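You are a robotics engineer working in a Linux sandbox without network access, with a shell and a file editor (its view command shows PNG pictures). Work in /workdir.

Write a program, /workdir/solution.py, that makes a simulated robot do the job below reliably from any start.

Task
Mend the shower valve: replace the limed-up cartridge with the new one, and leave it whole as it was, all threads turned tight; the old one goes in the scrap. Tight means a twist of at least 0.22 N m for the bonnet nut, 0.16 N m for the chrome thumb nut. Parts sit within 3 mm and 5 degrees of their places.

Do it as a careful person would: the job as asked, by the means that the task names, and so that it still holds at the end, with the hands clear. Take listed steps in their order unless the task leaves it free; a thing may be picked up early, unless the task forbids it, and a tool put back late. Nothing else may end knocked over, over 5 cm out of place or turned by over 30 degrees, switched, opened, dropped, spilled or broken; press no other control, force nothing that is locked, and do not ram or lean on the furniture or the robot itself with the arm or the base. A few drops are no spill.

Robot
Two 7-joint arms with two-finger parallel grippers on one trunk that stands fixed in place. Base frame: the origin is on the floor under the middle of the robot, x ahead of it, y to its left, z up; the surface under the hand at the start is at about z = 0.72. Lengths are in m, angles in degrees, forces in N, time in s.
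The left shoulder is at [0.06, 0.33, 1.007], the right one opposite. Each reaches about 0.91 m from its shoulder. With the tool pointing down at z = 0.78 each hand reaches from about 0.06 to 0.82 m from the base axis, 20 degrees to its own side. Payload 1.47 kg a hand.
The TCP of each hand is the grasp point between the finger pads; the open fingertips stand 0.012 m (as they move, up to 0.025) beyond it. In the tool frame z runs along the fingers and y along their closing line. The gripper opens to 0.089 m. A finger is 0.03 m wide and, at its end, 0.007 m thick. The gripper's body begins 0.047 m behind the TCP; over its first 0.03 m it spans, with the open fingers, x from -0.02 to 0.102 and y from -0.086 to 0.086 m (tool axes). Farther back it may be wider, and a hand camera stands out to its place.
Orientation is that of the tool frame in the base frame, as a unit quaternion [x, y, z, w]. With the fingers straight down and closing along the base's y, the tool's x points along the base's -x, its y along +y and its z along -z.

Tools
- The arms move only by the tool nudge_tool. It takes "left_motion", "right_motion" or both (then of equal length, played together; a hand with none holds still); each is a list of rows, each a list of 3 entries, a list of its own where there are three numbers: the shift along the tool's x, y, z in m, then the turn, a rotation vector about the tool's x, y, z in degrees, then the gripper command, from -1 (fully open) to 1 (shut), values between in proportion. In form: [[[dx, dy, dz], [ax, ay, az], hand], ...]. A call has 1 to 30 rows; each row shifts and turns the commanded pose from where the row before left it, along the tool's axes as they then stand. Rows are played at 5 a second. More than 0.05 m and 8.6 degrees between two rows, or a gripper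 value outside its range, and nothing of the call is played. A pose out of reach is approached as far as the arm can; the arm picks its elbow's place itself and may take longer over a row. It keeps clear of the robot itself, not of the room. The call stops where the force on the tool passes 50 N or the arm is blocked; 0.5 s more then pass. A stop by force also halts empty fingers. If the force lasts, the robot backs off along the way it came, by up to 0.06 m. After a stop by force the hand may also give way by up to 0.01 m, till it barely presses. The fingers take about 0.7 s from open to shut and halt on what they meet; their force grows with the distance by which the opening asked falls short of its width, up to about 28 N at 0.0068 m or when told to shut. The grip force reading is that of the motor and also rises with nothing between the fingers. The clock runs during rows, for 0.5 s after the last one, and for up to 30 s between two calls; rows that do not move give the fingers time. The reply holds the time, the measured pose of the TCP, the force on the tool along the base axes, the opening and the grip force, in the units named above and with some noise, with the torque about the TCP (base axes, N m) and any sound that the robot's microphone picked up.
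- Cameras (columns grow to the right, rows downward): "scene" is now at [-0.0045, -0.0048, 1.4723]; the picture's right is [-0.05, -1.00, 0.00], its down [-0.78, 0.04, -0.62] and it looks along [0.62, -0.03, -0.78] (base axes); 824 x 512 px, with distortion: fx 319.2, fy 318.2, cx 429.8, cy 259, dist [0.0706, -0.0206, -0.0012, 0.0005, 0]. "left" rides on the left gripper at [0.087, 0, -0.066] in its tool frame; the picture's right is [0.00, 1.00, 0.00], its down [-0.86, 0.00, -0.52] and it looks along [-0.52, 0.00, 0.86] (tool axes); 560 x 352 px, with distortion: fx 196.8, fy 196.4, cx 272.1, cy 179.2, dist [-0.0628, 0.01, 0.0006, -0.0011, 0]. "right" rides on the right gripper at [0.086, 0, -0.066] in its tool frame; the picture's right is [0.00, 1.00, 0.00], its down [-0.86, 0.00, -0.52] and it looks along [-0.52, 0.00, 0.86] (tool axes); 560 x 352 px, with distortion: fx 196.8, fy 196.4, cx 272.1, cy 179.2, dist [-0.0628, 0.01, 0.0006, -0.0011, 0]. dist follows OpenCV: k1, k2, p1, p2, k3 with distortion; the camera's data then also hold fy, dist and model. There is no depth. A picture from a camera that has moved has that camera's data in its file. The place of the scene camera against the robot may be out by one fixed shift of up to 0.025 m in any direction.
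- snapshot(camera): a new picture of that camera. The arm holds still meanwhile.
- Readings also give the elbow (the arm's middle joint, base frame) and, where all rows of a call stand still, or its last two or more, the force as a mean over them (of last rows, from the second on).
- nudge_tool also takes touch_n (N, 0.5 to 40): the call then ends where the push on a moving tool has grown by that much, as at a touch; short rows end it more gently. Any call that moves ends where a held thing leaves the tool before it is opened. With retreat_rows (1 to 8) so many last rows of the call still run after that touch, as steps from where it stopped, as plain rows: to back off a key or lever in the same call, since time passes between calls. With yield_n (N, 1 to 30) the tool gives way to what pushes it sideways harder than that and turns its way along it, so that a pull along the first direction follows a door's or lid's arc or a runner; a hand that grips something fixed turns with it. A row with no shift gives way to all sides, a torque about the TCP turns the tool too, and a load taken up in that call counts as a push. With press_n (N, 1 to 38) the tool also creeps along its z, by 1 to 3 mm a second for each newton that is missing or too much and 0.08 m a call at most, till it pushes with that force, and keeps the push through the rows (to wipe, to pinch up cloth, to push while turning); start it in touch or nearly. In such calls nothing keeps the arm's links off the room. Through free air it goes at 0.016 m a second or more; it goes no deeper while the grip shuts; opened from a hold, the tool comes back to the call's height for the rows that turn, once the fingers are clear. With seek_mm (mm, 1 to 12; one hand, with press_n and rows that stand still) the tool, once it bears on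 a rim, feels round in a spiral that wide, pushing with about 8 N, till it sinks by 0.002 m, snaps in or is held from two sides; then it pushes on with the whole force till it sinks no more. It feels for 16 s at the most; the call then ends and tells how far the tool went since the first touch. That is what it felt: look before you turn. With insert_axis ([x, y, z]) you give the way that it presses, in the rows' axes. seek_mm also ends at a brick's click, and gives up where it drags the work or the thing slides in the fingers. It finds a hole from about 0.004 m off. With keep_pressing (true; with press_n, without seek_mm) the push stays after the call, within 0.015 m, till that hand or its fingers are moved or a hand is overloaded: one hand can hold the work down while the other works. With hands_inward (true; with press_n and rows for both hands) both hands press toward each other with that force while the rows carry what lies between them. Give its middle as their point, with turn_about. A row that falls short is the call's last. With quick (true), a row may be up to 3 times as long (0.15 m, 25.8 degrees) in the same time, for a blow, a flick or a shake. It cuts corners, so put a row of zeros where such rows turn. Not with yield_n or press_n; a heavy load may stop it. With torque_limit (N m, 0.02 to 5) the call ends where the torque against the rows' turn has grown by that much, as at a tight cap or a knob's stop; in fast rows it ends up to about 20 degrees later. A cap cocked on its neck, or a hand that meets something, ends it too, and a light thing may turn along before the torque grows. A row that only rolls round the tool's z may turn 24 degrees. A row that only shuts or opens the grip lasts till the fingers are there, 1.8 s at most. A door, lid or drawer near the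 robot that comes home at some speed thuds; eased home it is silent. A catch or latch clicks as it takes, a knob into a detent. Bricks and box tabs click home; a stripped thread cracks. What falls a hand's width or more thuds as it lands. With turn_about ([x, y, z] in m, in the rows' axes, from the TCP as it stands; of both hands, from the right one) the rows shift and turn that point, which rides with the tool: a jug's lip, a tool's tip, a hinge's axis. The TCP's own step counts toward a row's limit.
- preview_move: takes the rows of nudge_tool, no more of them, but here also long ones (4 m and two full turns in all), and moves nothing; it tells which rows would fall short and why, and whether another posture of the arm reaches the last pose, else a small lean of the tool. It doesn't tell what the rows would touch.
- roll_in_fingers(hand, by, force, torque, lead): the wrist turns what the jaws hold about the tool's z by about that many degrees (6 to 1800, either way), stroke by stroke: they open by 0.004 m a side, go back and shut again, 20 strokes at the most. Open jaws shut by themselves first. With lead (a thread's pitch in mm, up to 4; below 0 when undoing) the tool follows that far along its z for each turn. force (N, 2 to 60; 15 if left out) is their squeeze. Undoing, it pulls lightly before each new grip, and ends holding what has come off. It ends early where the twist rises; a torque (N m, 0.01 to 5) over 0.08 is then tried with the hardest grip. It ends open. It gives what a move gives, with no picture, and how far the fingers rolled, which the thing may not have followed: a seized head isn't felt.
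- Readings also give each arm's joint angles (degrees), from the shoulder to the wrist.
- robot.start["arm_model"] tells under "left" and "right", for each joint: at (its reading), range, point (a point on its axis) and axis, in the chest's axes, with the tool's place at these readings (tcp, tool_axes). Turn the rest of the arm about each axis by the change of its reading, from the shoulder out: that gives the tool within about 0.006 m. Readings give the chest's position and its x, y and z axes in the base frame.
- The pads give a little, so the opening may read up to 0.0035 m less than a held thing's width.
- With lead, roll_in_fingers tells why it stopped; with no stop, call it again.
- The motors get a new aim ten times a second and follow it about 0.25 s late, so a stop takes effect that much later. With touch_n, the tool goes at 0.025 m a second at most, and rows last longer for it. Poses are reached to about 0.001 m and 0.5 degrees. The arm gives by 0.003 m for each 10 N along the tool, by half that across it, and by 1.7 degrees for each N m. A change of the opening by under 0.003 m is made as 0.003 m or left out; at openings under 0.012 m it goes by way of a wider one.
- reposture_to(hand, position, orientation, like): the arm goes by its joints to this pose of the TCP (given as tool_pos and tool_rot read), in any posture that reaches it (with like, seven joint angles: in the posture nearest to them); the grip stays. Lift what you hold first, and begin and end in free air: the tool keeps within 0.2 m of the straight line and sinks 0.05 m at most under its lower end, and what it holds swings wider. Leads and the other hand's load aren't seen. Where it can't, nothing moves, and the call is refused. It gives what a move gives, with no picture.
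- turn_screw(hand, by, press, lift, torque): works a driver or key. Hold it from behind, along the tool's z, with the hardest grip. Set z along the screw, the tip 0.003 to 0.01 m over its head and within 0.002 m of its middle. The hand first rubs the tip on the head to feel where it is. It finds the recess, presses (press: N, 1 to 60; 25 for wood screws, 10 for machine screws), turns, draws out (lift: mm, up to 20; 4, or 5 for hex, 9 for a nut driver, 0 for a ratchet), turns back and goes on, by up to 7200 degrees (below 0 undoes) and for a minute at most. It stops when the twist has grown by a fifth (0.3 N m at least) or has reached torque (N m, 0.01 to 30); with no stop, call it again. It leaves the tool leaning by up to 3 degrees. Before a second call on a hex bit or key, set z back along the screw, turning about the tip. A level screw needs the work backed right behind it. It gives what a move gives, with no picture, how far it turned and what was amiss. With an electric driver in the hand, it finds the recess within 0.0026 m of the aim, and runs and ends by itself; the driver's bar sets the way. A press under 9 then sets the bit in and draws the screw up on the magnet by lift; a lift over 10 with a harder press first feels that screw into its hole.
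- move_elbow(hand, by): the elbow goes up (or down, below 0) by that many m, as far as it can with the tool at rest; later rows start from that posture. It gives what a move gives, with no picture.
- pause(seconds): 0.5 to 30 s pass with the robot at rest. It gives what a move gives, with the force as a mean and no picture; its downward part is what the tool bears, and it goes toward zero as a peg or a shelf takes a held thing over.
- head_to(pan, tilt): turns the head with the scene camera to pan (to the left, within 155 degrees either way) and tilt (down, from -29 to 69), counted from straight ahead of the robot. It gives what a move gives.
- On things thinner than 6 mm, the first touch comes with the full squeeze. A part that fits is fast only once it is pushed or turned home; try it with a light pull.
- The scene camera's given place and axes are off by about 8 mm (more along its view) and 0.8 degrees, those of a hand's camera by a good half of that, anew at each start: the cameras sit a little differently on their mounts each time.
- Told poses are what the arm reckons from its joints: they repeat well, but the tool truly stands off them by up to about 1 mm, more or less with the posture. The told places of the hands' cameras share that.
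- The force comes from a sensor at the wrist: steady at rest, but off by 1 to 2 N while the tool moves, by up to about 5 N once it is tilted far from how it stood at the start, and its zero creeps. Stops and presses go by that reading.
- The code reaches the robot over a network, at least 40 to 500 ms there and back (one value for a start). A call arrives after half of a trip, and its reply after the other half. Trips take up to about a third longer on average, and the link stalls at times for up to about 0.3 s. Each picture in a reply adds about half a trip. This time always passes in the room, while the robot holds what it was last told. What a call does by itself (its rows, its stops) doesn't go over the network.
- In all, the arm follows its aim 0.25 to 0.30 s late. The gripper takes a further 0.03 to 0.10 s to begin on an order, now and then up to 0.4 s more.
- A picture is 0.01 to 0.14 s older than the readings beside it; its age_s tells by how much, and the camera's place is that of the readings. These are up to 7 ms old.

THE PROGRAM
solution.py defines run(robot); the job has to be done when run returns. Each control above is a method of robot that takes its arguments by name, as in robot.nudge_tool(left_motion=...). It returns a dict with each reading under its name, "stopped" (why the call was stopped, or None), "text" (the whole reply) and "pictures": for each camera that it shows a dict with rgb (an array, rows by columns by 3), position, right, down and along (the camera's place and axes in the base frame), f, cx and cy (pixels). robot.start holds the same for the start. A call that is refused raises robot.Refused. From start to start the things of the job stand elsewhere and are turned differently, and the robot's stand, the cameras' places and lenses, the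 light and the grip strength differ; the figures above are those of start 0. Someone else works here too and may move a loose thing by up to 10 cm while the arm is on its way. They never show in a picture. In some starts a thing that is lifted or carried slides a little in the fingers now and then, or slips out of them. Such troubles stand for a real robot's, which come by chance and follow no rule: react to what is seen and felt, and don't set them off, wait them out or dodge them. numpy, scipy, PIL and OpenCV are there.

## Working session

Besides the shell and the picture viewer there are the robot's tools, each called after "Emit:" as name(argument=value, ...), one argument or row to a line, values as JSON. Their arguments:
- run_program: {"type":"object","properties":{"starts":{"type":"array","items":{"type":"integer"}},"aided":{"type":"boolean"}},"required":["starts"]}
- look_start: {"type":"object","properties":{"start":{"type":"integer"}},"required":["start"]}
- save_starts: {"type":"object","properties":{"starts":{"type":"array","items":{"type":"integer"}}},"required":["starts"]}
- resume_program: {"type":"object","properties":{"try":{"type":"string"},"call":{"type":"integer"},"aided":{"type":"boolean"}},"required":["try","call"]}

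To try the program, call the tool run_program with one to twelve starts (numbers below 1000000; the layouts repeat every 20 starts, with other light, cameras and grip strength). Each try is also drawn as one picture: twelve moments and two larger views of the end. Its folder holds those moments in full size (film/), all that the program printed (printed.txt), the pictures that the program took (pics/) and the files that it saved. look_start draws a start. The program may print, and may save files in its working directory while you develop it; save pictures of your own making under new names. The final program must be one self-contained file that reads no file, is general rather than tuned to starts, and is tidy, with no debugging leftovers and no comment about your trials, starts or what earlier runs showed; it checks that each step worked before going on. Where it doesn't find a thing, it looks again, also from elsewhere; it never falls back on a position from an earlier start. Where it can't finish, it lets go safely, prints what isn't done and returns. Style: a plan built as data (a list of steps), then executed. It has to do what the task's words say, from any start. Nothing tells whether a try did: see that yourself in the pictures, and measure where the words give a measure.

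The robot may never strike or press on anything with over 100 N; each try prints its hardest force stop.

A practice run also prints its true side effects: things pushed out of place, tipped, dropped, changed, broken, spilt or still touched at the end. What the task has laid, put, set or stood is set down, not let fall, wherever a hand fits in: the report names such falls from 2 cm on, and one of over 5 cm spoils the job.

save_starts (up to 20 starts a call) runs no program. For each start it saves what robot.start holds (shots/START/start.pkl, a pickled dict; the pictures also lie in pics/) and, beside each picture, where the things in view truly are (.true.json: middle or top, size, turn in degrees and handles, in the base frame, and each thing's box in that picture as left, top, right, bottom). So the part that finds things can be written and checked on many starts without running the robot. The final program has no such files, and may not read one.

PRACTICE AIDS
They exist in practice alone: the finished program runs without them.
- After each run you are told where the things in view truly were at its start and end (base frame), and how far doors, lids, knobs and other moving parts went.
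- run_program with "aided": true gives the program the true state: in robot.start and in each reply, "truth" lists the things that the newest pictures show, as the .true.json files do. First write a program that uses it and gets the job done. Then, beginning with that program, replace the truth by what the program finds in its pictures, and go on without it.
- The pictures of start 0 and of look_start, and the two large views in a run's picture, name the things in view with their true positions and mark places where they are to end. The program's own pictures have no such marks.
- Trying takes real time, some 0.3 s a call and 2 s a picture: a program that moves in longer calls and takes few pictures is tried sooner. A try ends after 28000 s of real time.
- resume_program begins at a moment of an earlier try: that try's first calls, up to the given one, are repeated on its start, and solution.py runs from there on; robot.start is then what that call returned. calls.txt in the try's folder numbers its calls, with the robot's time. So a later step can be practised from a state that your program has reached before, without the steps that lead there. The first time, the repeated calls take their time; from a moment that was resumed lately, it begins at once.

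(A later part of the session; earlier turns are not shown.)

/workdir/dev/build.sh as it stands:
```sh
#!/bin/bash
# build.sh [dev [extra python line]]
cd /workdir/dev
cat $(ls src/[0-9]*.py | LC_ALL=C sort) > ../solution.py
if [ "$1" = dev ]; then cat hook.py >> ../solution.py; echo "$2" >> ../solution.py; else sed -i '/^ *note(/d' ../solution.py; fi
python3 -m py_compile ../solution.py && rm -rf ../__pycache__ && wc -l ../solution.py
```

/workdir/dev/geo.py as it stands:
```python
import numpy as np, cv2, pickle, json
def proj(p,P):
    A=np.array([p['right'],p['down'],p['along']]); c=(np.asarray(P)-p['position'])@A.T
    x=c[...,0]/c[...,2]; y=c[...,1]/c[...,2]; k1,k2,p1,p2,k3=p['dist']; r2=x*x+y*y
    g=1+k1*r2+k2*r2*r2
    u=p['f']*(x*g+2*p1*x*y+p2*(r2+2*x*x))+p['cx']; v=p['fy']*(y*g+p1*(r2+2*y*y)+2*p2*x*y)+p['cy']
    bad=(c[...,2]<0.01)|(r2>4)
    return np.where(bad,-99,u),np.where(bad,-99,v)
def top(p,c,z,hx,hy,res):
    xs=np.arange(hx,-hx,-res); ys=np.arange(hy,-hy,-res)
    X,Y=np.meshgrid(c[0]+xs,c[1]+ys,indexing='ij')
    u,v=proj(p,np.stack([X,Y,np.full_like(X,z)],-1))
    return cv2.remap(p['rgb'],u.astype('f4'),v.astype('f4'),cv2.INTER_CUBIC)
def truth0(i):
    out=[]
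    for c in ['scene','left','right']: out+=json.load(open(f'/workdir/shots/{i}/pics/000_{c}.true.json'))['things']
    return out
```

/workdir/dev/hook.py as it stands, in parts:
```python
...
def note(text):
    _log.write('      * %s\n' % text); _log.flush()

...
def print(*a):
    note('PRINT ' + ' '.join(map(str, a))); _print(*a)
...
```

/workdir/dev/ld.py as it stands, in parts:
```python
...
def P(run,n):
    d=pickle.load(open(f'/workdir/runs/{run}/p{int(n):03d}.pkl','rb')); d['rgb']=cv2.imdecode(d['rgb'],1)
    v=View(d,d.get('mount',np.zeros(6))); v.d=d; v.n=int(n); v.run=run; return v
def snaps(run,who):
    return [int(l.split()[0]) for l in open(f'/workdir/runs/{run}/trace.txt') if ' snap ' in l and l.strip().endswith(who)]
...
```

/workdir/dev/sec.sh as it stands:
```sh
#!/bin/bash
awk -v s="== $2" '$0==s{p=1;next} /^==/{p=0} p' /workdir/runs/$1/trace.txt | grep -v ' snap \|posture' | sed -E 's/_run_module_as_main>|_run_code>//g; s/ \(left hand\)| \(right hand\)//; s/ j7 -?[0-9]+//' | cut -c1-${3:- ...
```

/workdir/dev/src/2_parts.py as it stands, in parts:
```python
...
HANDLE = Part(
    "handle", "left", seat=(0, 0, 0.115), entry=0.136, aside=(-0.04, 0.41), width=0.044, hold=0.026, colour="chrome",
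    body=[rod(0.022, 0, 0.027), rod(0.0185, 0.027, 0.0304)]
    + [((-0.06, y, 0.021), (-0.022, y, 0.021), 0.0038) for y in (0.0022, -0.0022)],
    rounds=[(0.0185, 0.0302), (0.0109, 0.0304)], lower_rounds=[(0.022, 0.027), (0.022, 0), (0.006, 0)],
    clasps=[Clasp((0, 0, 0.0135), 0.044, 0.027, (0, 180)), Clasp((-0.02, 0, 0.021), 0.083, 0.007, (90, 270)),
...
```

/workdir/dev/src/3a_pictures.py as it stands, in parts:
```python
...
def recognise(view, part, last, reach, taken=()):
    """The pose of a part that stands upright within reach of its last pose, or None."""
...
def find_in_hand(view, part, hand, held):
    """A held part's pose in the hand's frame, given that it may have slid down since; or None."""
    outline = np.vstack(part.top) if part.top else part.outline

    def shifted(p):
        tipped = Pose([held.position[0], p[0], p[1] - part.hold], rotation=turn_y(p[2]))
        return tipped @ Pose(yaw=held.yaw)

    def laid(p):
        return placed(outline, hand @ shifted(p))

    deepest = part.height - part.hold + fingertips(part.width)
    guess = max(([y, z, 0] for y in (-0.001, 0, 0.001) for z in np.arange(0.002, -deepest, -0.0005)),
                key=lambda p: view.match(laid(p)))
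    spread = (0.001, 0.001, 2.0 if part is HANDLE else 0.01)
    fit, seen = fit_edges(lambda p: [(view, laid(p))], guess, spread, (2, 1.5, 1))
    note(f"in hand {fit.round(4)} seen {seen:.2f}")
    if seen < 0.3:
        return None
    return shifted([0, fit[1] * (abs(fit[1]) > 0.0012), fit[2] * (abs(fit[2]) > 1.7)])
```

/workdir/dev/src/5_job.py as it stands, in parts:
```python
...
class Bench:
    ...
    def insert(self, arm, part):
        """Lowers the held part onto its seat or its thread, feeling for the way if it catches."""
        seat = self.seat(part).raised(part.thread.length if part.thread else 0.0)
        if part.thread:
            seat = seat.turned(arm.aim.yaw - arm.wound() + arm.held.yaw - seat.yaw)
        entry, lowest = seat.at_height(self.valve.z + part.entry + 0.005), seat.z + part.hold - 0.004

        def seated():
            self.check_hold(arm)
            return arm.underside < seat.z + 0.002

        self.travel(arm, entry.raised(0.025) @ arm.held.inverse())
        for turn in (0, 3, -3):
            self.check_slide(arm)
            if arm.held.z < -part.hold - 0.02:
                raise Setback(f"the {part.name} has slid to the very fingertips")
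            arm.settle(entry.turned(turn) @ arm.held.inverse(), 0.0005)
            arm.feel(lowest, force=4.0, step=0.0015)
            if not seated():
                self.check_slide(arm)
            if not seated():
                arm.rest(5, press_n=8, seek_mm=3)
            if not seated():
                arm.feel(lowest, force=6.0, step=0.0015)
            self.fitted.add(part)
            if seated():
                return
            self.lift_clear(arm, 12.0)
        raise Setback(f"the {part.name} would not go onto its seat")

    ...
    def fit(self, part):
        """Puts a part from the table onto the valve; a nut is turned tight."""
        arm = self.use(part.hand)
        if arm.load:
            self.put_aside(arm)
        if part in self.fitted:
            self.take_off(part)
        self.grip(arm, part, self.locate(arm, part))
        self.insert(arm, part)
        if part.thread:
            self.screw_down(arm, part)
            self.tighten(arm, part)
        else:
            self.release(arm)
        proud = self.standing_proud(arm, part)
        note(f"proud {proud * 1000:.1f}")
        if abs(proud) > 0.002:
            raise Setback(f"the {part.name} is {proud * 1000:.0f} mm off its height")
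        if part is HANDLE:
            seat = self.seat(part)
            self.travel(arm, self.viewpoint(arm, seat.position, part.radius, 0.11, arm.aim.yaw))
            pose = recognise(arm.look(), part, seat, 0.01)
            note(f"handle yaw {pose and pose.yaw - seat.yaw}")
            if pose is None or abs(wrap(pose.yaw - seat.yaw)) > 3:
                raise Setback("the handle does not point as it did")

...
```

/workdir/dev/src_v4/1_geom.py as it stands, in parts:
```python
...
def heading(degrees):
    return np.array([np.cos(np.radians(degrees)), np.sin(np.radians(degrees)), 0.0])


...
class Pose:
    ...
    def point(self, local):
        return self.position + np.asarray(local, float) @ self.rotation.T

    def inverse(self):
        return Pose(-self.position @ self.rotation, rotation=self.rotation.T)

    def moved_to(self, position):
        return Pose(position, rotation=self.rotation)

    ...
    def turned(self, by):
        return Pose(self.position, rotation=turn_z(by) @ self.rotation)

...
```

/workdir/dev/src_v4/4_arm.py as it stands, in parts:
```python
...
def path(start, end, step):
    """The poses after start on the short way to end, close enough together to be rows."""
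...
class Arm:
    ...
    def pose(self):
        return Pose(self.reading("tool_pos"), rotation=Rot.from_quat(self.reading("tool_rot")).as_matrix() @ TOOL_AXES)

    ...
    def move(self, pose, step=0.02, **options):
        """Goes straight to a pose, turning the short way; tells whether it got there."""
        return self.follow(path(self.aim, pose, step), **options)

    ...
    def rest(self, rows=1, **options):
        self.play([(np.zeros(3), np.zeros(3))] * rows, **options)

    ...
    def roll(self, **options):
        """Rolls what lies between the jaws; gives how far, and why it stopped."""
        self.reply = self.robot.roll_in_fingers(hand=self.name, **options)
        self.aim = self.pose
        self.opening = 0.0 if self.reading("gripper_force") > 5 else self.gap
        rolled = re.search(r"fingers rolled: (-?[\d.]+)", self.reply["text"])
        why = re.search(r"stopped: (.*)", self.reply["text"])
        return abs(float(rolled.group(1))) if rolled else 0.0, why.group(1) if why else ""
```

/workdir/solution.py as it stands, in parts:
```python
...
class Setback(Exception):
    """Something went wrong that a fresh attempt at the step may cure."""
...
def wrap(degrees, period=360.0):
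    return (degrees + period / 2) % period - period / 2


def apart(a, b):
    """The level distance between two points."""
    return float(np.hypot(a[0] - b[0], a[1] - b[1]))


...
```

```bash
cd /workdir/dev; for r in 034_start50 034_start41; do ./sec.sh $r "screw on the bonnet nut" 260 | grep 'fit>insert p\|>roll' | sed -E 's/ F [-0-9. ]+Tz [-0-9.]+//; s/the left tool went since the first touch//; s/lift_off>unscrew>//; s/fingers rolled//' | cut -c1-175; echo; done; echo seeks in real runs; grep -h -c 'fit>insert p' ../runs/03[02]_*/trace.txt ../runs/019_*/trace.txt | tr '\n' ' '; for d in ../runs/03[02]_* ../runs/019_* ../runs/029_*; do awk -v d=$(basename $d) '/^==/{s=$0} /fit>insert p/{print d,s,$10,$11, $0~/sank/}' $d/trace.txt; done; grep -l 'too hard' ../runs/*/trace.txt
```

```text
196 t864 l fit>insert p 0.5737 0.0497 0.8159 e -0.2 2.1 -160.6 g 0.0549 28 : [-0.0006, -0.0003, -0.001] | stopped in row 5: it sank and bears again, or is held from two sides;
207 t944 l roll p 0.5778 0.0492 0.8226 e 0.0 -1.0 -16.9 g 0.0672 0 : -791.0 | strokes: 6
210 t992 l roll p 0.5748 0.0499 0.8189 e 0.1 0.2 -166.1 g 0.0696 0 : -173.0 | strokes: 5 | stopped: it turns too hard, or the strokes slip, at about 0.97 N m
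213 t1031 l roll p 0.5757 0.0502 0.8180 e 0.0 0.0 -165.7 g 0.0696 0 : -144.0 | strokes: 5 | stopped: it turns too hard, or the strokes slip, at about 0.95 N m
216 t1070 l roll p 0.5736 0.0495 0.8183 e -0.3 0.0 -165.6 g 0.0696 0 : -144.0 | strokes: 5 | stopped: it turns too hard, or the strokes slip, at about 1.06 N m
219 t1112 l roll p 0.5745 0.0509 0.8234 e -0.5 0.1 -26.9 g 0.0549 28 : -322.0 | strokes: 6 | stopped: it has come off its thread and is still held
246 t1187 l fit>insert p 0.5751 0.0501 0.8160 e -0.3 -0.2 -164.0 g 0.0532 27 : [0.0, 0.0, -0.0008]
259 t1231 l roll p 0.5747 0.0509 0.8195 e 0.0 -0.1 -20.1 g 0.0549 28 : -430.0 | strokes: 3 | stopped: it has come off its thread and is still held
284 t1300 l fit>insert p 0.5747 0.0494 0.8160 e -0.9 0.6 -161.4 g 0.0532 26 : [-0.0001, -0.0003, -0.0011] | stopped in row 5: it sank and bears again, or is held from two side
295 t1383 l roll p 0.5752 0.0502 0.8173 e 0.5 0.6 -145.1 g 0.0689 0 : -490.0 | strokes: 8
298 t1422 l roll p 0.5742 0.0500 0.8207 e 0.2 -0.1 -25.1 g 0.0532 27 : -480.0 | strokes: 4 | stopped: it has come off its thread and is still held
320 t1493 l fit>insert p 0.5749 0.0499 0.8162 e 0.0 0.1 -159.3 g 0.0532 23 : [0.0006, 0.0001, -0.0015]
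333 t1553 l roll p 0.5752 0.0500 0.8207 e -0.0 0.2 -20.9 g 0.0549 28 : -432.0 | strokes: 6 | stopped: it has come off its thread and is still held
356 t1619 l fit>insert p 0.5748 0.0499 0.8164 e 0.2 0.9 -161.1 g 0.0549 28 : [-0.0003, 0.0001, -0.0007] | stopped in row 5: it sank and bears again, or is held from two sides;
367 t1700 l roll p 0.5745 0.0501 0.8225 e -0.3 -0.1 -22.1 g 0.0689 0 : -791.0 | strokes: 6
370 t1773 l roll p 0.5749 0.0494 0.8194 e 0.2 -0.0 97.5 g 0.0668 0 : -301.0 | strokes: 7
373 t1846 l roll p 0.5753 0.0510 0.8328 e -0.0 0.3 -142.9 g 0.0161 28 : -703.0 | strokes: 6 | stopped: the grip shut on nothing
376 t1910 l roll p 0.5783 0.0486 0.8264 e -0.5 0.0 -21.3 g 0.0668 0 : -661.0 | strokes: 6
379 t1979 l roll p 0.5749 0.0501 0.8259 e -0.8 -0.0 -22.1 g 0.0532 28 : -721.0 | strokes: 7 | stopped: it has come off its thread and is still held
404 t2052 l fit>insert p 0.5774 0.0507 0.8146 e 0.0 0.2 -163.8 g 0.0532 24 : [0.0023, 0.0006, -0.0017]
415 t2079 l roll p 0.5742 0.0501 0.8187 e 0.2 -0.1 -19.7 g 0.0549 28 : -250.0 | strokes: 2 | stopped: it has come off its thread and is still held
439 t2153 l fit>insert p 0.5755 0.0501 0.8166 e -0.4 -0.1 -159.8 g 0.0532 28 : [0.0002, 0.0, -0.0012]
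452 t2181 l roll p 0.5755 0.0506 0.8177 e -0.2 -0.2 -19.8 g 0.0549 29 : -250.0 | strokes: 2 | stopped: it has come off its thread and is still held
476 t2248 l fit>insert p 0.5744 0.0498 0.8163 e 0.4 0.8 -161.2 g 0.0532 27 : [0.0, 0.0001, -0.0006] | stopped in row 5: it sank and bears again, or is held from two sides; the

202 t930 l fit>insert p 0.5761 0.0500 0.8160 e -1.2 -0.5 -159.7 g 0.0548 28 : [0.001, -0.0007, -0.0005]
212 t968 l fit>insert p 0.5751 0.0509 0.8153 e 0.0 0.7 -160.2 g 0.0548 27 : [0.0, 0.0, -0.0008]
224 t1050 l roll p 0.5733 0.0515 0.8202 e -0.4 -0.2 -24.0 g 0.0667 0 : -791.0 | strokes: 6
229 t1120 l roll p 0.5742 0.0510 0.8185 e -0.0 0.1 -25.2 g 0.0673 0 : -541.0 | strokes: 7
232 t1139 l roll p 0.5743 0.0508 0.8217 e 0.1 0.1 -25.1 g 0.0548 28 : -180.0 | strokes: 2 | stopped: it has come off its thread and is still held
255 t1214 l fit>insert p 0.5746 0.0503 0.8146 e -0.5 0.6 -166.4 g 0.0531 25 : [-0.0003, -0.0002, -0.0018]
267 t1289 l roll p 0.5743 0.0504 0.8197 e 0.2 0.2 -20.2 g 0.0539 28 : -671.0 | strokes: 7 | stopped: it has come off its thread and is still held
289 t1351 l fit>insert p 0.5750 0.0507 0.8154 e 0.1 1.1 -161.9 g 0.0548 28 : [-0.0004, 0.0, -0.0001] | stopped in row 5: it sank and bears again, or is held from two sides; th
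301 t1408 l roll p 0.5750 0.0508 0.8135 e 0.1 0.6 -143.7 g 0.0676 0 : -268.0 | strokes: 5 | stopped: it turns too hard, or the strokes slip, at about 0.87 N m
304 t1473 l roll p 0.5749 0.0504 0.8155 e -0.1 -0.4 -150.2 g 0.0687 0 : -360.0 | strokes: 8
308 t1551 l roll p 0.5754 0.0505 0.8223 e -0.3 -0.3 -24.7 g 0.0676 0 : -851.0 | strokes: 7
311 t1623 l roll p 0.5743 0.0516 0.8192 e 0.2 0.5 132.5 g 0.0679 0 : -303.0 | strokes: 7
314 t1634 l roll p 0.5739 0.0506 0.8207 e 0.0 0.0 -27.7 g 0.0531 28 : -200.0 | strokes: 2 | stopped: it has come off its thread and is still held
338 t1711 l fit>insert p 0.5758 0.0506 0.8139 e -0.4 0.3 -161.9 g 0.0548 28 : [0.0004, 0.0, -0.0013]
349 t1791 l roll p 0.5768 0.0498 0.8207 e -0.1 -0.1 -24.0 g 0.0673 0 : -791.0 | strokes: 6
352 t1864 l roll p 0.5759 0.0504 0.8228 e -0.4 -0.8 -26.2 g 0.0676 0 : -721.0 | strokes: 6
355 t1936 l roll p 0.5748 0.0508 0.8199 e -0.2 0.4 94.2 g 0.0673 0 : -302.0 | strokes: 7
358 t1948 l roll p 0.5746 0.0502 0.8206 e 0.0 -0.1 -25.8 g 0.0548 28 : -240.0 | strokes: 2 | stopped: it has come off its thread and is still held
382 t2024 l fit>insert p 0.5760 0.0507 0.8144 e -0.4 0.2 -165.1 g 0.0531 25 : [0.001, 0.0002, -0.0014]
394 t2052 l roll p 0.5743 0.0505 0.8172 e 0.0 -0.1 -20.0 g 0.0548 28 : -250.0 | strokes: 2 | stopped: it has come off its thread and is still held
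416 t2127 l fit>insert p 0.5748 0.0507 0.8150 e 0.1 0.9 -164.9 g 0.0531 27 : [-0.0004, -0.0001, -0.001]
427 t2188 l roll p 0.5736 0.0508 0.8200 e 0.2 -0.3 -20.7 g 0.0531 28 : -491.0 | strokes: 6 | stopped: it has come off its thread and is still held
451 t2259 l fit>insert p 0.5746 0.0505 0.8139 e -0.1 1.1 -162.1 g 0.0548 29 : [-0.0004, -0.0001, -0.0007] | stopped in row 5: it sank and bears again, or is held from two side
462 t2286 l roll p 0.5736 0.0506 0.8169 e -0.2 -0.2 -19.9 g 0.0531 28 : -250.0 | strokes: 2 | stopped: it has come off its thread and is still held
485 t2361 l fit>insert p 0.5751 0.0504 0.8137 e -0.7 0.9 -160.2 g 0.0545 27 : [0.0003, 0.0, -0.0022]

seeks in real runs
0 0 3 0 1 0 0 0 3 1 1 0 0 0 0 0 0 0 2 1 3 0 0 0 1 0 1 0 0 0 0 1 1 0 0 1 030_start15 == fit the new cartridge 0.3 0.3 0
030_start15 == fit the new cartridge 0.3 -0.0 0
030_start15 == fit the new cartridge 0.4 0.2 0
030_start17 == fit the face plate -0.1 0.1 1
030_start3 == fit the face plate 0.5 0.3 1
030_start3 == fit the face plate 0.2 -0.1 0
030_start3 == fit the face plate -0.2 -0.1 0
030_start33 == screw on the right thumb nut 0.2 0.3 1
030_start36 == screw on the left thumb nut 0.9 1.4 1
032_start48 == screw on the left thumb nut 0.1 0.1 1
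032_start48 == fit the stop ring 0.1 0.1 1
032_start49 == screw on the right thumb nut -0.3 1.2 1
032_start50 == fit the new cartridge -1.2 -1.5 1
032_start50 == fit the new cartridge -1.3 -1.3 1
032_start50 == fit the new cartridge -0.3 0.3 1
019_start32 == screw on the right thumb nut -0.6 0.8 1
019_start34 == screw on the left thumb nut 0.5 1.0 1
019_start39 == screw on the right thumb nut 0.3 -0.0 1
019_start43 == fit the stop ring 0.2 0.2 1
019_start51 == screw on the left thumb nut 0.0 0.0 1
029_start6 == fit the stop ring 0.4 0.3 1
029_start8 == screw on the left thumb nut 0.7 0.5 1
../runs/021_start4/trace.txt
../runs/034_start41/trace.txt
../runs/034_start50/trace.txt
```

```bash
cd /workdir/dev; for d in ../runs/03[02]_* ../runs/019_*; do awk -v d=$(basename $d) '/^==/{l=l" |"} />roll p/{match($0,/rolled: -?[0-9]+/); l=l" "substr($0,RSTART+8,RLENGTH-8); if($0~/too hard/)l=l"H"; if($0~/nothing/)l=l"N"} END{gsub(/( \|)+/," |",l); print d,l}' $d/trace.txt; done; grep -B3 -A3 'too hard' ../runs/021_start4/trace.txt | cut -c1-230 | head -12;  ./sec.sh 030_start36 "screw on the left thumb nut" 200 | grep -B7 -A8 'fit>insert p'; ./sec.sh 032_start49 "screw on the right thumb nut" 200 | grep -B7 -A4 'fit>insert p'
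```

```text
030_start11  | -940 -890 -360 | -860 -900 -540 | -961 -360 | 1073 | 1010 900 257 | 1150 900 126 |
030_start12  | -941 -900 -600 | -811 -710 -720 | -961 -540 -961 -476 -180 | 1049 | 1050 910 209 | 1150 900 110 |
030_start15  | -920 -900 -360 | -861 -900 -540 | -941 -390 | 1070 | 1070 910 134 | 1110 900 170 |
030_start16  | -930 -910 -360 | -861 -890 -540 | -961 -180 | 1073 | 1030 910 231 | 1150 900 132 |
030_start17  | -971 -900 -360 | -851 -900 -540 | -961 -360 | 1063 | 1030 900 231 | 1140 900 132 |
030_start18  | -930 -900 -360 | -870 -900 -540 | -961 -350 | 1063 | 1030 900 231 | 1140 900 132 |
030_start2  | -940 -900 -360 | -851 -900 -540 | -941 -360 | 1070 | 1040 900 213 | 1110 910 133 |
030_start24  | -920 -900 -360 | -820 -900 -540 | -921 -360 | 1057 | 1020 900 257 | 1120 900 132 |
030_start3  | -960 -720 -540 | -861 -900 -540 | -951 -350 | 1068 | 1040 930 182 | 1120 900 132 |
030_start33  | -920 -910 -360 | -831 -900 -540 | -931 -360 | 1058 | 1020 900 283 | 1110 910 133 |
030_start36  | -930 -900 -360 | -860 -900 -540 | -961 -180 | 1047 | 1020 910 231 | 1150 890 138 |
030_start47  | -951 -900 -360 | -831 -900 -540 | -941 -180 | 1055 | 1030 910 208 | 1130 900 134 |
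032_start19  | -930 -900 -360 | -861 -900 -540 | -931 -720 | 1058 | 1020 900 258 | 1110 900 133 |
032_start40  | -960 -900 -360 | -860 -900 -540 | -951 -720 -360 | 1063 | 1060 900 206 | 1140 900 127 |
032_start41  | -961 -900 -360 | -840 -900 -540 | -971 -540 | 1055 | 1060 900 214 | 1130 900 134 |
032_start42  | -940 -900 -360 | -810 -900 -540 | -941 -360 | 1068 | 1070 900 182 | 1120 900 132 |
032_start45  | -930 -900 -360 | -870 -900 -540 | -961 -350 | 1048 | 1020 900 232 | 1140 900 133 |
032_start46  | -781 -900 -540 | -841 -900 -540 | -971 -540 | 1054 | 1060 900 207 | 1130 900 133 |
032_start48  | -920 -900 -360 | -1000 -900 -360 | -921 -360 | 1056 | 1020 900 231 | 1120 900 131 |
032_start49  | -930 -900 -360 | -831 -900 -540 | -931 -360 | 1058 | 1020 910 222 | 1120 900 133 |
032_start50  | -961 -900 -360 | -840 -900 -540 | -971 -360 | 1053 | 1060 900 183 | 1140 900 133 |
032_start52  | -930 -900 -370 | -860 -900 -540 | -961 -360 | 1072 | 1030 900 231 | 1150 900 132 |
032_start53  | -930 -900 -360 | -830 -900 -540 | -931 -720 | 1057 | 1020 900 231 | 1120 900 132 |
032_start54  | -951 -900 -360 | -860 -900 -540 | -961 -180 | 1070 | 1040 920 207 | 1130 900 161 |
019_start32  | -940 -900 -360 | -810 -770 -720 | -971 -350 | 1048 | 1070 900 183 | 1150 900 132 |
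019_start33  | -931 -900 -360 | -820 -900 -550 | -961 -720 | 1058 | 1070 890 183 |
019_start34  | -951 -900 -360 | -800 -940 -540 | -961 -360 | 1054 | 1010 900 257 | 1130 900 139 |
019_start35  | -921 -900 -360 | -890 -930 -360 | -791 -540 | 1150 40 | 1080 900 206 | 1150 900 133 |
019_start36  | -940 -890 -370 | -811 -950 -540 | -961 -360 -240 | 1072 | 1070 900 205 | 1150 900 131 |
019_start37  | -970 -900 -360 | -810 -940 -540 | -901 -360 | 1063 | 1030 910 231 | 1140 900 132 |
019_start38  | -961 -900 -340 | -820 -910 -580 | -781 -530 | 1072 | 1070 900 182 | 1150 900 107 |
019_start39  | -930 -900 -360 | -940 -940 -360 | -971 -360 | 1057 | 1070 900 205 | 1160 900 108 |
019_start43  | -960 -900 -360 | -810 -920 -570 | -961 -350 | 1068 | 1040 900 212 | 1120 900 132 |
019_start44  | -921 -900 -360 | -821 -900 -540 | -781 -360 | 1067 | 1020 900 257 | 1170 900 84 |
019_start47  | -961 -900 -360 | -761 -920 -570 | -951 -530 | 1070 | 1030 900 243 | 1130 900 134 |
019_start51  | -940 -900 -360 | -820 -940 -540 | -961 -180 | 1073 | 1070 900 183 | 1150 900 132 |
        T bonnet nut 0.375 0.000 0.792 y111 t0
187 t838 l lift_off>unscrew>jaws p 0.3750 0.0000 0.8190 e -0.5 0.7 -68.8 F 0.9 0.2 0.2 Tz 0.02 g 0.0636 0 j7 158 
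188 t839 l lift_off>unscrew>settle p 0.3751 -0.0001 0.8165 e -0.2 0.0 -68.8 F 0.4 0.0 0.0 Tz 0.01 g 0.0636 0 j7 158 
189 t907 l lift_off>unscrew>roll p 0.3731 0.0007 0.8214 e 0.3 -0.2 149.4 F 0.9 0.0 0.6 Tz 0.02 g 0.0668 0 j7 20 fingers rolled: -598.0 | strokes: 6 | stopped: it turns too hard, or the strokes slip, at about 0.90 N m
        T bonnet nut 0.375 0.000 0.793 y-67 t0
190 t908 l lift_off>unscrew>jaws p 0.3731 0.0007 0.8213 e 0.3 -0.2 149.4 F 0.8 0.0 0.6 Tz 0.02 g 0.0640 0 j7 20 
191 t909 l lift_off>unscrew>settle p 0.3756 -0.0009 0.8166 e 0.3 -0.2 149.4 F 0.8 0.2 0.2 Tz 0.02 g 0.0640 0 j7 20 
301 t1256 l fit>insert>settle p 0.4749 0.0600 0.8506 e 0.0 0.2 -160.4 F 0.3 -0.7 -0.2 Tz 0.01 g 0.0248 28 
302 t1257 l fit>insert>settle p 0.4752 0.0590 0.8506 e 0.0 0.2 -160.4 F 0.4 -0.9 -0.3 Tz 0.01 g 0.0248 28 
303 t1260 l fit>insert>feel p 0.4751 0.0590 0.8448 e 0.0 0.2 -160.4 F 0.6 -0.9 -0.5 Tz 0.01 g 0.0248 28 stopped in row 7: touch
        T chrome thumb nut 0.475 0.059 0.826 y5 t0
        T chrome thumb nut 0.475 -0.060 0.814 y-75 t0
      * in hand [0.     0.0004 0.    ] seen 0.87
      * held [-0.0004  0.     -0.0265] pitch 0.0
305 t1272 l fit>insert p 0.4745 0.0602 0.8392 e 0.9 1.4 -161.3 F 0.5 -1.4 -0.5 Tz 0.01 g 0.0248 28 the left tool went since the first touch: [-0.0005, 0.0005, -0.0005] | stopped in row 5: it sank and 
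        T chrome thumb nut 0.475 0.060 0.821 y3 t0
306 t1338 l fit>screw_down>roll p 0.4749 0.0595 0.8367 e 0.2 -1.3 -51.5 F 0.2 -1.3 0.0 Tz 0.02 g 0.0376 0 fingers rolled: 1150.0 | strokes: 7
        T chrome thumb nut 0.475 0.060 0.817 y-73 t0
307 t1339 l fit>screw_down>jaws p 0.4749 0.0595 0.8367 e 0.2 -1.3 -51.5 F 0.1 -1.2 0.0 Tz 0.02 g 0.0376 0 
308 t1340 l fit>screw_down>settle p 0.4749 0.0594 0.8365 e 0.4 -0.2 -51.4 F 0.3 -1.1 -0.3 Tz 0.01 g 0.0376 0 
309 t1401 l fit>screw_down>roll p 0.4752 0.0592 0.8349 e -0.0 -0.3 -41.7 F 0.5 -1.7 -0.4 Tz 0.00 g 0.0376 0 fingers rolled: 890.0 | strokes: 6
        T chrome thumb nut 0.475 0.060 0.815 y116 t0
        T chrome thumb nut 0.475 -0.060 0.814 y-75 t0
        T chrome thumb nut 0.387 0.501 0.727 y-61 t0
        T chrome thumb nut 0.425 -0.060 0.829 y-126 t0
245 t1033 r fit>insert>settle p 0.4260 -0.0598 0.8492 e -0.2 -0.2 -171.3 F -0.3 0.2 -0.4 Tz 0.00 g 0.0248 27 
246 t1034 r fit>insert>feel p 0.4259 -0.0595 0.8464 e -0.2 -0.2 -171.3 F -0.3 0.2 -0.3 Tz 0.00 g 0.0248 28 stopped in row 5: touch
        T chrome thumb nut 0.426 -0.060 0.826 y-126 t0
      * in hand [-0.0001 -0.0008 -0.    ] seen 0.81
      * held [ 0.0002  0.     -0.0265] pitch 0.0
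248 t1043 r fit>insert p 0.4252 -0.0598 0.8401 e -0.3 1.2 -171.4 F -0.5 0.5 1.0 Tz -0.02 g 0.0248 28 the right tool went since the first touch: [-0.0004, -0.0001, -0.0009] | stopped in row 5: it sank 
        T chrome thumb nut 0.425 -0.060 0.820 y-126 t0
249 t1106 r fit>screw_down>roll p 0.4248 -0.0600 0.8375 e -0.3 0.1 68.4 F -0.1 0.2 0.1 Tz -0.01 g 0.0377 0 fingers rolled: 1020.0 | strokes: 7
        T chrome thumb nut 0.387 0.501 0.727 y-61 t0
        T chrome thumb nut 0.425 -0.060 0.818 y-65 t0
```

```bash
cd /workdir/dev; python3 - <<'E'
def sub(f,a,b,n=1):
    s=open('src/'+f).read(); assert s.count(a)==n,(f,a,s.count(a)); open('src/'+f,'w').write(s.replace(a,b))
sub('3a_pictures.py',"fit[1] * (abs(fit[1]) > 0.0012)","fit[1] * (fit[1] < -0.0012)")
sub('5_job.py','''                arm.rest(5, press_n=8, seek_mm=3)
''','''                arm.rest(5, press_n=8, seek_mm=3)
                upright = entry.turned(turn).moved_to((arm.pose @ arm.held).position)
                arm.move(upright @ arm.held.inverse())
''')
E
sed -n '/def insert/,/def standing_proud/p' src/5_job.py
cat > x_off.py <<'E'
_settle, _rng = Arm.settle, np.random.default_rng(3)
def _s(self, pose, within=0.0008):
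    if within == 0.0005:
        off = 0.0015 * heading(_rng.uniform(0, 360) + 1e5 * self.robot.start['left_tool_pos'][0]); note('OFFSET %s' % off.round(4)); pose = pose.moved_to(pose.position + off)
    return _settle(self, pose, within)
Arm.settle = _s
E
./build.sh dev "$(cat x_off.py)"
```

```text
    def insert(self, arm, part):
        """Lowers the held part onto its seat or its thread, feeling for the way if it catches."""
        seat = self.seat(part).raised(part.thread.length if part.thread else 0.0)
        if part.thread:
            seat = seat.turned(arm.aim.yaw - arm.wound() + arm.held.yaw - seat.yaw)
        entry, lowest = seat.at_height(self.valve.z + part.entry + 0.005), seat.z + part.hold - 0.004

        def seated():
            self.check_hold(arm)
            return arm.underside < seat.z + 0.002

        self.travel(arm, entry.raised(0.025) @ arm.held.inverse())
        for turn in (0, 3, -3):
            self.check_slide(arm)
            if arm.held.z < -part.hold - 0.02:
                raise Setback(f"the {part.name} has slid to the very fingertips")
            arm.settle(entry.turned(turn) @ arm.held.inverse(), 0.0005)
            arm.feel(lowest, force=4.0, step=0.0015)
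            if not seated():
                self.check_slide(arm)
            if not seated():
                arm.rest(5, press_n=8, seek_mm=3)
                upright = entry.turned(turn).moved_to((arm.pose @ arm.held).position)
                arm.move(upright @ arm.held.inverse())
            if not seated():
                arm.feel(lowest, force=6.0, step=0.0015)
            self.fitted.add(part)
            if seated():
                return
            self.lift_clear(arm, 12.0)
        raise Setback(f"the {part.name} would not go onto its seat")

    def standing_proud(self, arm, part):
1796 ../solution.py
```

Emit:
run_program(
  starts=[50,55,56,57],
  aided=true,
)

```text
start 50: the program ran to its end; ended at 1607 s after 400 calls; force stops 0; side effects: none; picture: runs/035_start50/film.png
truly, at the start (base frame, m): new cartridge middle [0.72, -0.066, 0.77], turned 66.0 degrees; face plate middle [0.575, 0.05, 0.814], turned -90.0 degrees; shower handle middle [0.555, 0.05, 0.85], turned -90.0 degrees; chrome thumb nut middle [0.575, 0.11, 0.814], turned -90.0 degrees; chrome thumb nut middle [0.575, -0.01, 0.814], turned -90.0 degrees; scrap top [0.735, 0.41, 0.724], turned -90.0 degrees
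truly, at the end (base frame, m): face plate middle [0.574, 0.05, 0.814], turned -90.0 degrees; shower handle middle [0.555, 0.048, 0.85], turned -90.0 degrees; chrome thumb nut middle [0.575, 0.11, 0.814], turned -21.0 degrees; chrome thumb nut middle [0.575, -0.01, 0.814], turned -71.0 degrees; limed-up cartridge middle [0.734, 0.407, 0.774], turned 60.0 degrees; scrap top [0.735, 0.41, 0.724], turned -90.0 degrees
The valve is mended.

start 55: the program ran to its end; ended at 1596 s after 420 calls; force stops 0; side effects: none; picture: runs/035_start55/film.png
truly, at the start (base frame, m): new cartridge middle [0.496, -0.22, 0.77], turned -170.0 degrees; face plate middle [0.475, 0.05, 0.814], turned -90.0 degrees; shower handle middle [0.455, 0.05, 0.85], turned -90.0 degrees; chrome thumb nut middle [0.475, 0.11, 0.814], turned -90.0 degrees; chrome thumb nut middle [0.475, -0.01, 0.814], turned -90.0 degrees; scrap top [0.635, 0.41, 0.724], turned -90.0 degrees
truly, at the end (base frame, m): face plate middle [0.476, 0.049, 0.814], turned -90.0 degrees; shower handle middle [0.454, 0.05, 0.85], turned -91.0 degrees; chrome thumb nut middle [0.475, 0.11, 0.814], turned -7.0 degrees; chrome thumb nut middle [0.475, -0.01, 0.814], turned -126.0 degrees; limed-up cartridge middle [0.636, 0.407, 0.774], turned 60.0 degrees; scrap top [0.635, 0.41, 0.724], turned -90.0 degrees; scrap tray middle [0.635, 0.41, 0.735], turned -90.0 degrees
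The valve is mended.

start 56: the program ran to its end; ended at 1563 s after 395 calls; force stops 0; side effects: none; picture: runs/035_start56/film.png
truly, at the start (base frame, m): new cartridge middle [0.602, -0.245, 0.77], turned -75.0 degrees; face plate middle [0.475, 0.0, 0.814], turned -90.0 degrees; shower handle middle [0.455, 0.0, 0.85], turned -90.0 degrees; chrome thumb nut middle [0.475, 0.06, 0.814], turned -90.0 degrees; chrome thumb nut middle [0.475, -0.06, 0.814], turned -90.0 degrees; scrap top [0.635, 0.36, 0.724], turned -90.0 degrees
truly, at the end (base frame, m): face plate middle [0.474, 0.001, 0.814], turned -90.0 degrees; shower handle middle [0.453, 0.0, 0.85], turned -90.0 degrees; chrome thumb nut middle [0.475, 0.06, 0.814], turned -11.0 degrees; chrome thumb nut middle [0.475, -0.06, 0.814], turned -73.0 degrees; limed-up cartridge middle [0.636, 0.357, 0.774], turned 60.0 degrees; scrap top [0.635, 0.36, 0.724], turned -90.0 degrees; scrap tray middle [0.635, 0.36, 0.735], turned -90.0 degrees
The valve is mended.

start 57: the program ran to its end; ended at 1738 s after 484 calls; force stops 0; side effects: none; picture: runs/035_start57/film.png
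truly, at the start (base frame, m): new cartridge middle [0.63, -0.411, 0.77], turned -142.0 degrees; face plate middle [0.525, 0.0, 0.814], turned -90.0 degrees; shower handle middle [0.505, 0.0, 0.85], turned -90.0 degrees; chrome thumb nut middle [0.525, 0.06, 0.814], turned -90.0 degrees; chrome thumb nut middle [0.525, -0.06, 0.814], turned -90.0 degrees; scrap top [0.685, 0.36, 0.724], turned -90.0 degrees; scrap tray middle [0.685, 0.36, 0.735], turned -90.0 degrees
truly, at the end (base frame, m): face plate middle [0.526, -0.001, 0.814], turned -90.0 degrees; shower handle middle [0.506, -0.001, 0.85], turned -91.0 degrees; chrome thumb nut middle [0.525, 0.06, 0.814], turned 155.0 degrees; chrome thumb nut middle [0.525, -0.06, 0.814], turned 142.0 degrees; limed-up cartridge middle [0.685, 0.355, 0.774], turned 60.0 degrees; scrap top [0.685, 0.36, 0.724], turned -90.0 degrees
undo the left thumb nut: the left thumb nut slipped out of the fingers
screw on the bonnet nut: the fingers did not close on the bonnet nut
screw on the right thumb nut: the right thumb nut slipped out of the fingers
The valve is mended.
```

```bash
cd /workdir/dev; grep -il 'crack' ../runs/*/trace.txt; grep -oh -i 'sound[^|]*\|heard[^|]*' ../runs/03*/trace.txt | sed 's/[0-9.]\+/N/g' | sort | uniq -c | sort -rn | head; echo; for d in ../runs/03[25]_*; do awk -v d=$(basename $d) '/^==/{if(m!="")l=l sprintf(" %.2f",m-b); m="";b=""} /tighten>settle/{for(i=1;i<NF;i++)if($i=="Tz")b=$(i+1)} /tighten p/{for(i=1;i<NF;i++)if($i=="Tz"&&(m==""||$(i+1)>m))m=$(i+1)} END{print d,l}' $d/trace.txt; done; python3 - <<'E'
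exec(open('ld.py').read())
for d in sorted(glob.glob('/workdir/runs/03[025]_*')):
    run=os.path.basename(d); n=snaps(run,'fit')
    v=P(run,n[-1]); t=[t for t in v.d['truth'] if t['name']=='shower handle'][0]
    l=[l for l in open(d+'/trace.txt') if '* valve left' in l][0]; p=[float(x) for x in re.findall(r'-?\d+\.\d*(?:e[-+]\d+)?',l)[:4]]
    seat=Pose(p[:3],p[3])@Pose(HANDLE.seat); pose=recognise(v,HANDLE,seat,0.01)
    V=np.round((np.array(p[:2]))/0.025)*0.025
    print(run,'measured',(1e3*(pose.point([-0.02,0,0])-seat.point([-0.02,0,0]))[:2]).round(1),'true',(1e3*(np.array(t['centre'][:2])+(0.02,0)-V)).round(1),'valve err',(1e3*(p[:2]-V)).round(1),p[3])
E
```

```text
032_start19  0.40 0.33 0.34
032_start40  0.39 0.33 0.29
032_start41  0.38 0.36 0.34
032_start42  0.40 0.34 0.27
032_start45  0.38 0.30 0.31
032_start46  0.38 0.25 0.28
032_start48  0.38 0.32 0.30
032_start49  0.37 0.35 0.30
032_start50  0.40 0.33 0.31
032_start52  0.38 0.31 0.31
032_start53  0.36 0.28 0.32
032_start54  0.39 0.34 0.36
035_start50  0.40 0.29 0.32
035_start55  0.38 0.33 0.30
035_start56  0.35 0.34 0.20
035_start57  0.40 0.23 0.30
030_start11 measured [-0.3 -0.4] true [ 0. -1.] valve err [-0.3 -0.5] -0.01
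030_start12 measured [ 0.3 -0.7] true [ 0. -1.] valve err [ 0.3 -0.4] -0.0
030_start15 measured [0.5 0.8] true [0. 1.] valve err [-0.2 -0.5] -0.1
030_start16 measured [-0.2  0. ] true [0. 0.] valve err [-0.2  0. ] -0.06
030_start17 measured [1.1 0.3] true [1. 0.] valve err [ 0.7 -0.6] -0.12
030_start18 measured [0.3 0. ] true [0. 0.] valve err [0.1 0.3] 0.01
030_start2 measured [ 0.5 -0.3] true [ 0. -1.] valve err [-0.5 -0.5] -0.1
030_start24 measured [0.6 0.1] true [1. 0.] valve err [-0.9 -0.4] -0.08
030_start3 measured [ 1.1 -0.1] true [0. 0.] valve err [ 1.  -0.7] 0.11
030_start33 measured [0.5 0.8] true [1. 0.] valve err [0.4 0.2] 0.02
030_start36 measured [ 0.  -0.6] true [-1. -1.] valve err [ 0.1 -0.5] -0.05
030_start47 measured [-0.2 -0.4] true [ 0. -1.] valve err [ 0.6 -0.5] 0.18
032_start19 measured [ 0.8 -0. ] true [0. 0.] valve err [-0.4 -0.5] -0.13
032_start40 measured [1.  0.3] true [0. 0.] valve err [-0.3  0.1] -0.08
032_start41 measured [ 0.5 -0.3] true [0. 0.] valve err [-0.   0.2] -0.09
032_start42 measured [ 0.1 -0.3] true [ 0. -1.] valve err [ 0.2 -0.2] -0.13
032_start45 measured [0.8 0.3] true [0. 0.] valve err [-0.   0.2] 0.15
032_start46 measured [ 0.4 -0.3] true [0. 0.] valve err [-1.1 -1.2] -0.23
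032_start48 measured [ 0.  -0.2] true [ 0. -1.] valve err [-0.1 -0.1] -0.03
032_start49 measured [-0.8  0.4] true [-1.  1.] valve err [-1.   0.2] -0.22
032_start50 measured [0.9 0.2] true [0. 0.] valve err [-0.1 -0.3] 0.06
032_start52 measured [-0.8  0.7] true [-1.  1.] valve err [-0.5  0.5] 0.03
032_start53 measured [ 0.5 -0.7] true [ 1. -1.] valve err [ 0.3 -0.1] 0.11
032_start54 measured [ 1.3 -0.3] true [ 1. -1.] valve err [-0.  -1.4] -0.08
035_start50 measured [ 0.6 -1.2] true [ 0. -2.] valve err [-0.2 -0.3] -0.1
035_start55 measured [-0.6  0.1] true [-1.  0.] valve err [-0.3  0.2] -0.09
035_start56 measured [-1.1  0.4] true [-2.  0.] valve err [ 0.1 -0.4] -0.01
035_start57 measured [ 1.  -0.9] true [ 1. -1.] valve err [-0.6 -0.9] -0.2
```

```bash
cd /workdir/dev; ./sec.sh 035_start56 "screw on the left thumb nut" 200 | grep 'roll\|tighten' | awk '{ if ($4~/roll/) print; else {printf "%s:%s/%s/%s ", ($4~/settle/?"\nS":$4~/jaws/?"J":""),$12,$18,$20}}' | cut -c1-900; echo; ./sec.sh 032_start46 "screw on the right thumb nut" 200 | grep 'roll\|tighten' | awk '{ if ($4~/roll/) print; else {printf "%s:%s/%s/%s ", ($4~/settle/?"\nS":$4~/jaws/?"J":""),$12,$18,$20}}' | cut -c1-900; echo; ./sec.sh 032_start45 "screw on the right thumb nut" 200 | grep 'roll\|tighten' | awk '{ if ($4~/roll/) print; else {printf "%s:%s/%s/%s ", ($4~/settle/?"\nS":$4~/jaws/?"J":""),$12,$18,$20}}' | cut -c1-900; echo; cat x_tight.py; for d in ../runs/03[025]_* ../runs/019_*; do echo -n "$(grep -c 'tighten>jaws' $d/trace.txt) "; done
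```

```text
312 t1350 l fit>screw_down>roll p 0.4753 0.0593 0.8379 e 0.9 -0.2 -51.6 F -1.0 0.2 0.4 Tz -0.06 g 0.0364 0 fingers rolled: 1150.0 | strokes: 7
316 t1414 l fit>screw_down>roll p 0.4746 0.0599 0.8346 e 0.3 0.4 -41.6 F -0.8 0.2 0.7 Tz -0.06 g 0.0360 0 fingers rolled: 890.0 | strokes: 6
319 t1440 l fit>screw_down>roll p 0.4753 0.0594 0.8340 e -0.0 0.5 50.9 F -0.7 0.4 0.6 Tz -0.07 g 0.0360 0 fingers rolled: 134.0 | strokes: 3 | stopped: the twist at the wrist rose to the torque asked 
:102.2/-0.08/0.0360 
S:102.2/-0.06/0.0360 J:102.2/-0.09/0.0248 :100.7/0.20/0.0248 :98.9/0.11/0.0248 :96.8/0.16/0.0248 :94.6/0.12/0.0248 :92.8/0.13/0.0248 :90.6/0.10/0.0248 :88.7/0.04/0.0248 :86.7/0.01/0.0245 :84.3/0.00/0.0245 :82.7/0.06/0.0245 :80.6/0.11/0.0239 :78.9/0.11/0.0239 :76.9/0.16/0.0245 :74.9/0.20/0.0245 :73.0/0.16/0.0245 :70.8/0.20/0.0248 J:70.2/-0.07/0.0356 

252 t1130 r fit>screw_down>roll p 0.5744 -0.0097 0.8357 e 1.0 0.1 29.7 F 0.2 0.8 -0.2 Tz -0.01 g 0.0374 0 fingers rolled: 1060.0 | strokes: 7
255 t1194 r fit>screw_down>roll p 0.5741 -0.0096 0.8342 e 0.2 0.2 29.1 F 0.4 0.6 0.3 Tz -0.02 g 0.0374 0 fingers rolled: 900.0 | strokes: 6
258 t1230 r fit>screw_down>roll p 0.5741 -0.0095 0.8331 e 0.2 -0.1 -130.4 F 0.5 0.6 0.7 Tz -0.02 g 0.0371 0 fingers rolled: 207.0 | strokes: 4 | stopped: the twist at the wrist rose to the torque aske
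:-142.2/-0.02/0.0371 
S:-142.1/-0.01/0.0371 J:-142.1/0.12/0.0250 :-143.8/0.09/0.0250 :-146.0/0.19/0.0250 :-148.0/0.15/0.0250 :-150.0/0.15/0.0250 :-152.0/0.05/0.0250 :-154.1/0.10/0.0246 :-156.1/0.05/0.0246 :-158.2/0.11/0.0246 :-160.0/0.19/0.0242 :-161.8/0.24/0.0242 :-163.7/0.19/0.0246 :-165.9/0.22/0.0246 :-167.7/0.22/0.0246 J:-168.2/-0.02/0.0351 

359 t1346 r fit>screw_down>roll p 0.4756 -0.1104 0.8384 e -0.2 -0.7 52.4 F -0.2 -0.1 0.4 Tz 0.01 g 0.0376 0 fingers rolled: 1020.0 | strokes: 7
362 t1409 r fit>screw_down>roll p 0.4754 -0.1109 0.8362 e 0.2 -0.5 52.0 F -0.5 -0.4 0.3 Tz 0.01 g 0.0363 0 fingers rolled: 900.0 | strokes: 6
365 t1445 r fit>screw_down>roll p 0.4755 -0.1104 0.8345 e 0.2 -0.5 -128.2 F -0.1 -0.3 0.5 Tz 0.01 g 0.0373 0 fingers rolled: 232.0 | strokes: 4 | stopped: the twist at the wrist rose to the torque ask
:-142.9/0.01/0.0373 
S:-142.8/0.01/0.0373 J:-142.8/0.10/0.0248 :-144.5/0.18/0.0248 :-146.8/0.06/0.0248 :-148.8/0.11/0.0248 :-150.8/0.09/0.0248 :-153.0/0.02/0.0244 :-154.8/0.07/0.0244 :-156.8/0.15/0.0241 :-158.6/0.24/0.0241 :-160.3/0.16/0.0244 :-162.3/0.22/0.0244 :-164.5/0.31/0.0244 :-166.4/0.19/0.0248 :-168.4/0.26/0.0248 :-170.5/0.12/0.0248 :-172.7/0.24/0.0248 :-174.5/0.22/0.0248 :-176.8/0.08/0.0248 :-178.7/0.08/0.0248 :179.1/0.01/0.0248 :177.0/-0.02/0.0244 :175.1/0.07/0.0244 :173.3/0.14/0.0244 :171.4/0.20/0.0241 :169.7/0.27/0.0241 J:169.1/0.01/0.0360 


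def note(t): pass
def run(robot):
    import sys
    HAND=globals()['X_HAND']; NAME=globals()['X_NAME']; W=globals()['X_W']
    arm=Arm(robot,HAND); arm.opening=arm.gap
    def yaw():
        T=[t for t in arm.reply.get('truth') or [] if t['name']==NAME]
        if not T: return None
        t=min(T,key=lambda t:apart(t['centre'],arm.pose.position)); return t['yaw']
    def show(tag):
        snd=[x for x in arm.reply['text'].split('\n') if 'sound' in x or 'crack' in x or 'stopp' in x]
        print('%s hand %.1f Tz %.2f gap %.4f F %s nut %s %s'%(tag,arm.pose.yaw,arm.reading('wrist_torque')[2],arm.gap,arm.reading('wrist_force'),yaw(),snd))
    Z=(np.zeros(3),np.zeros(3))
    arm.rest(2); show('open')
    arm.jaws(0); show('shut')
    for k in range(X_N):
        arm.play([(np.zeros(3),np.array([0,0,-X_STEP])),Z]); show('fwd')
        if abs(arm.reading('wrist_torque')[2])>X_MAX: break
    arm.jaws(W+0.012); show('open'); arm.aim=arm.pose
    arm.jaws(0); show('shut')
    for k in range(X_B):
        arm.play([(np.zeros(3),np.array([0,0,X_STEP])),Z]); show('back')
    arm.jaws(W+0.012); show('open'); arm.aim=arm.pose
    arm.jaws(0); show('shut')
    for k in range(X_B):
        arm.play([(np.zeros(3),np.array([0,0,-X_STEP])),Z]); show('fwd')
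        if abs(arm.reading('wrist_torque')[2])>X_MAX: break
    arm.jaws(W+0.012); show('open')
6 6 6 6 6 6 6 6 6 6 6 6 6 6 6 6 6 6 6 6 6 6 6 6 6 8 6 6 6 4 6 6 8 6 6 6 6 6 6 6 
```

```bash
cd /workdir/dev; python3 - <<'E'
def sub(f,a,b,n=1):
    s=open('src/'+f).read(); assert s.count(a)==n,(f,a,s.count(a)); open('src/'+f,'w').write(s.replace(a,b))
sub('5_job.py','''            if pose is None or abs(wrap(pose.yaw - seat.yaw)) > 3:
                raise Setback("the handle does not point as it did")''','''            if pose is None or abs(wrap(pose.yaw - seat.yaw)) > 3 or apart(pose.position, seat.position) > 0.002:
                raise Setback("the handle does not sit as it did")''')
E
rm -rf src_v5; cp -r src src_v5; ./build.sh; awk 'length>120{print FILENAME": "FNR}' ../solution.py; python3 - <<'E'
import ast,collections,re
s=open('/workdir/solution.py').read(); t=ast.parse(s)
words=collections.Counter(re.findall(r'[A-Za-z_]\w*',re.sub(r'""".*?"""|#[^\n]*','',s,flags=re.S)))
for n in ast.walk(t):
    if isinstance(n,(ast.FunctionDef,ast.ClassDef)) and words[n.name]<2 and not n.name.startswith('__'): print('unused def',n.name)
    if isinstance(n,ast.alias) and words[n.asname or n.name]<2: print('unused import',n.name)
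for n in t.body:
    if isinstance(n,ast.Assign) and words[n.targets[0].id]<2: print('unused const',n.targets[0].id)
for f in ast.walk(t):
    if isinstance(f,ast.FunctionDef):
        st={n.id for n in ast.walk(f) if isinstance(n,ast.Name) and isinstance(n.ctx,ast.Store)}|{a.arg for a in f.args.args}
        ld={n.id for n in ast.walk(f) if isinstance(n,ast.Name) and isinstance(n.ctx,ast.Load)}
        if st-ld-{'_','self'}: print(f.name,st-ld-{'_','self'})
E
grep -n 'note(\|truth\|open(\|start [0-9]\|trial' ../solution.py; grep -n '#' ../solution.py | cut -c1-150 | wc -l
```

```text
1703 ../solution.py
unused def run
53
```

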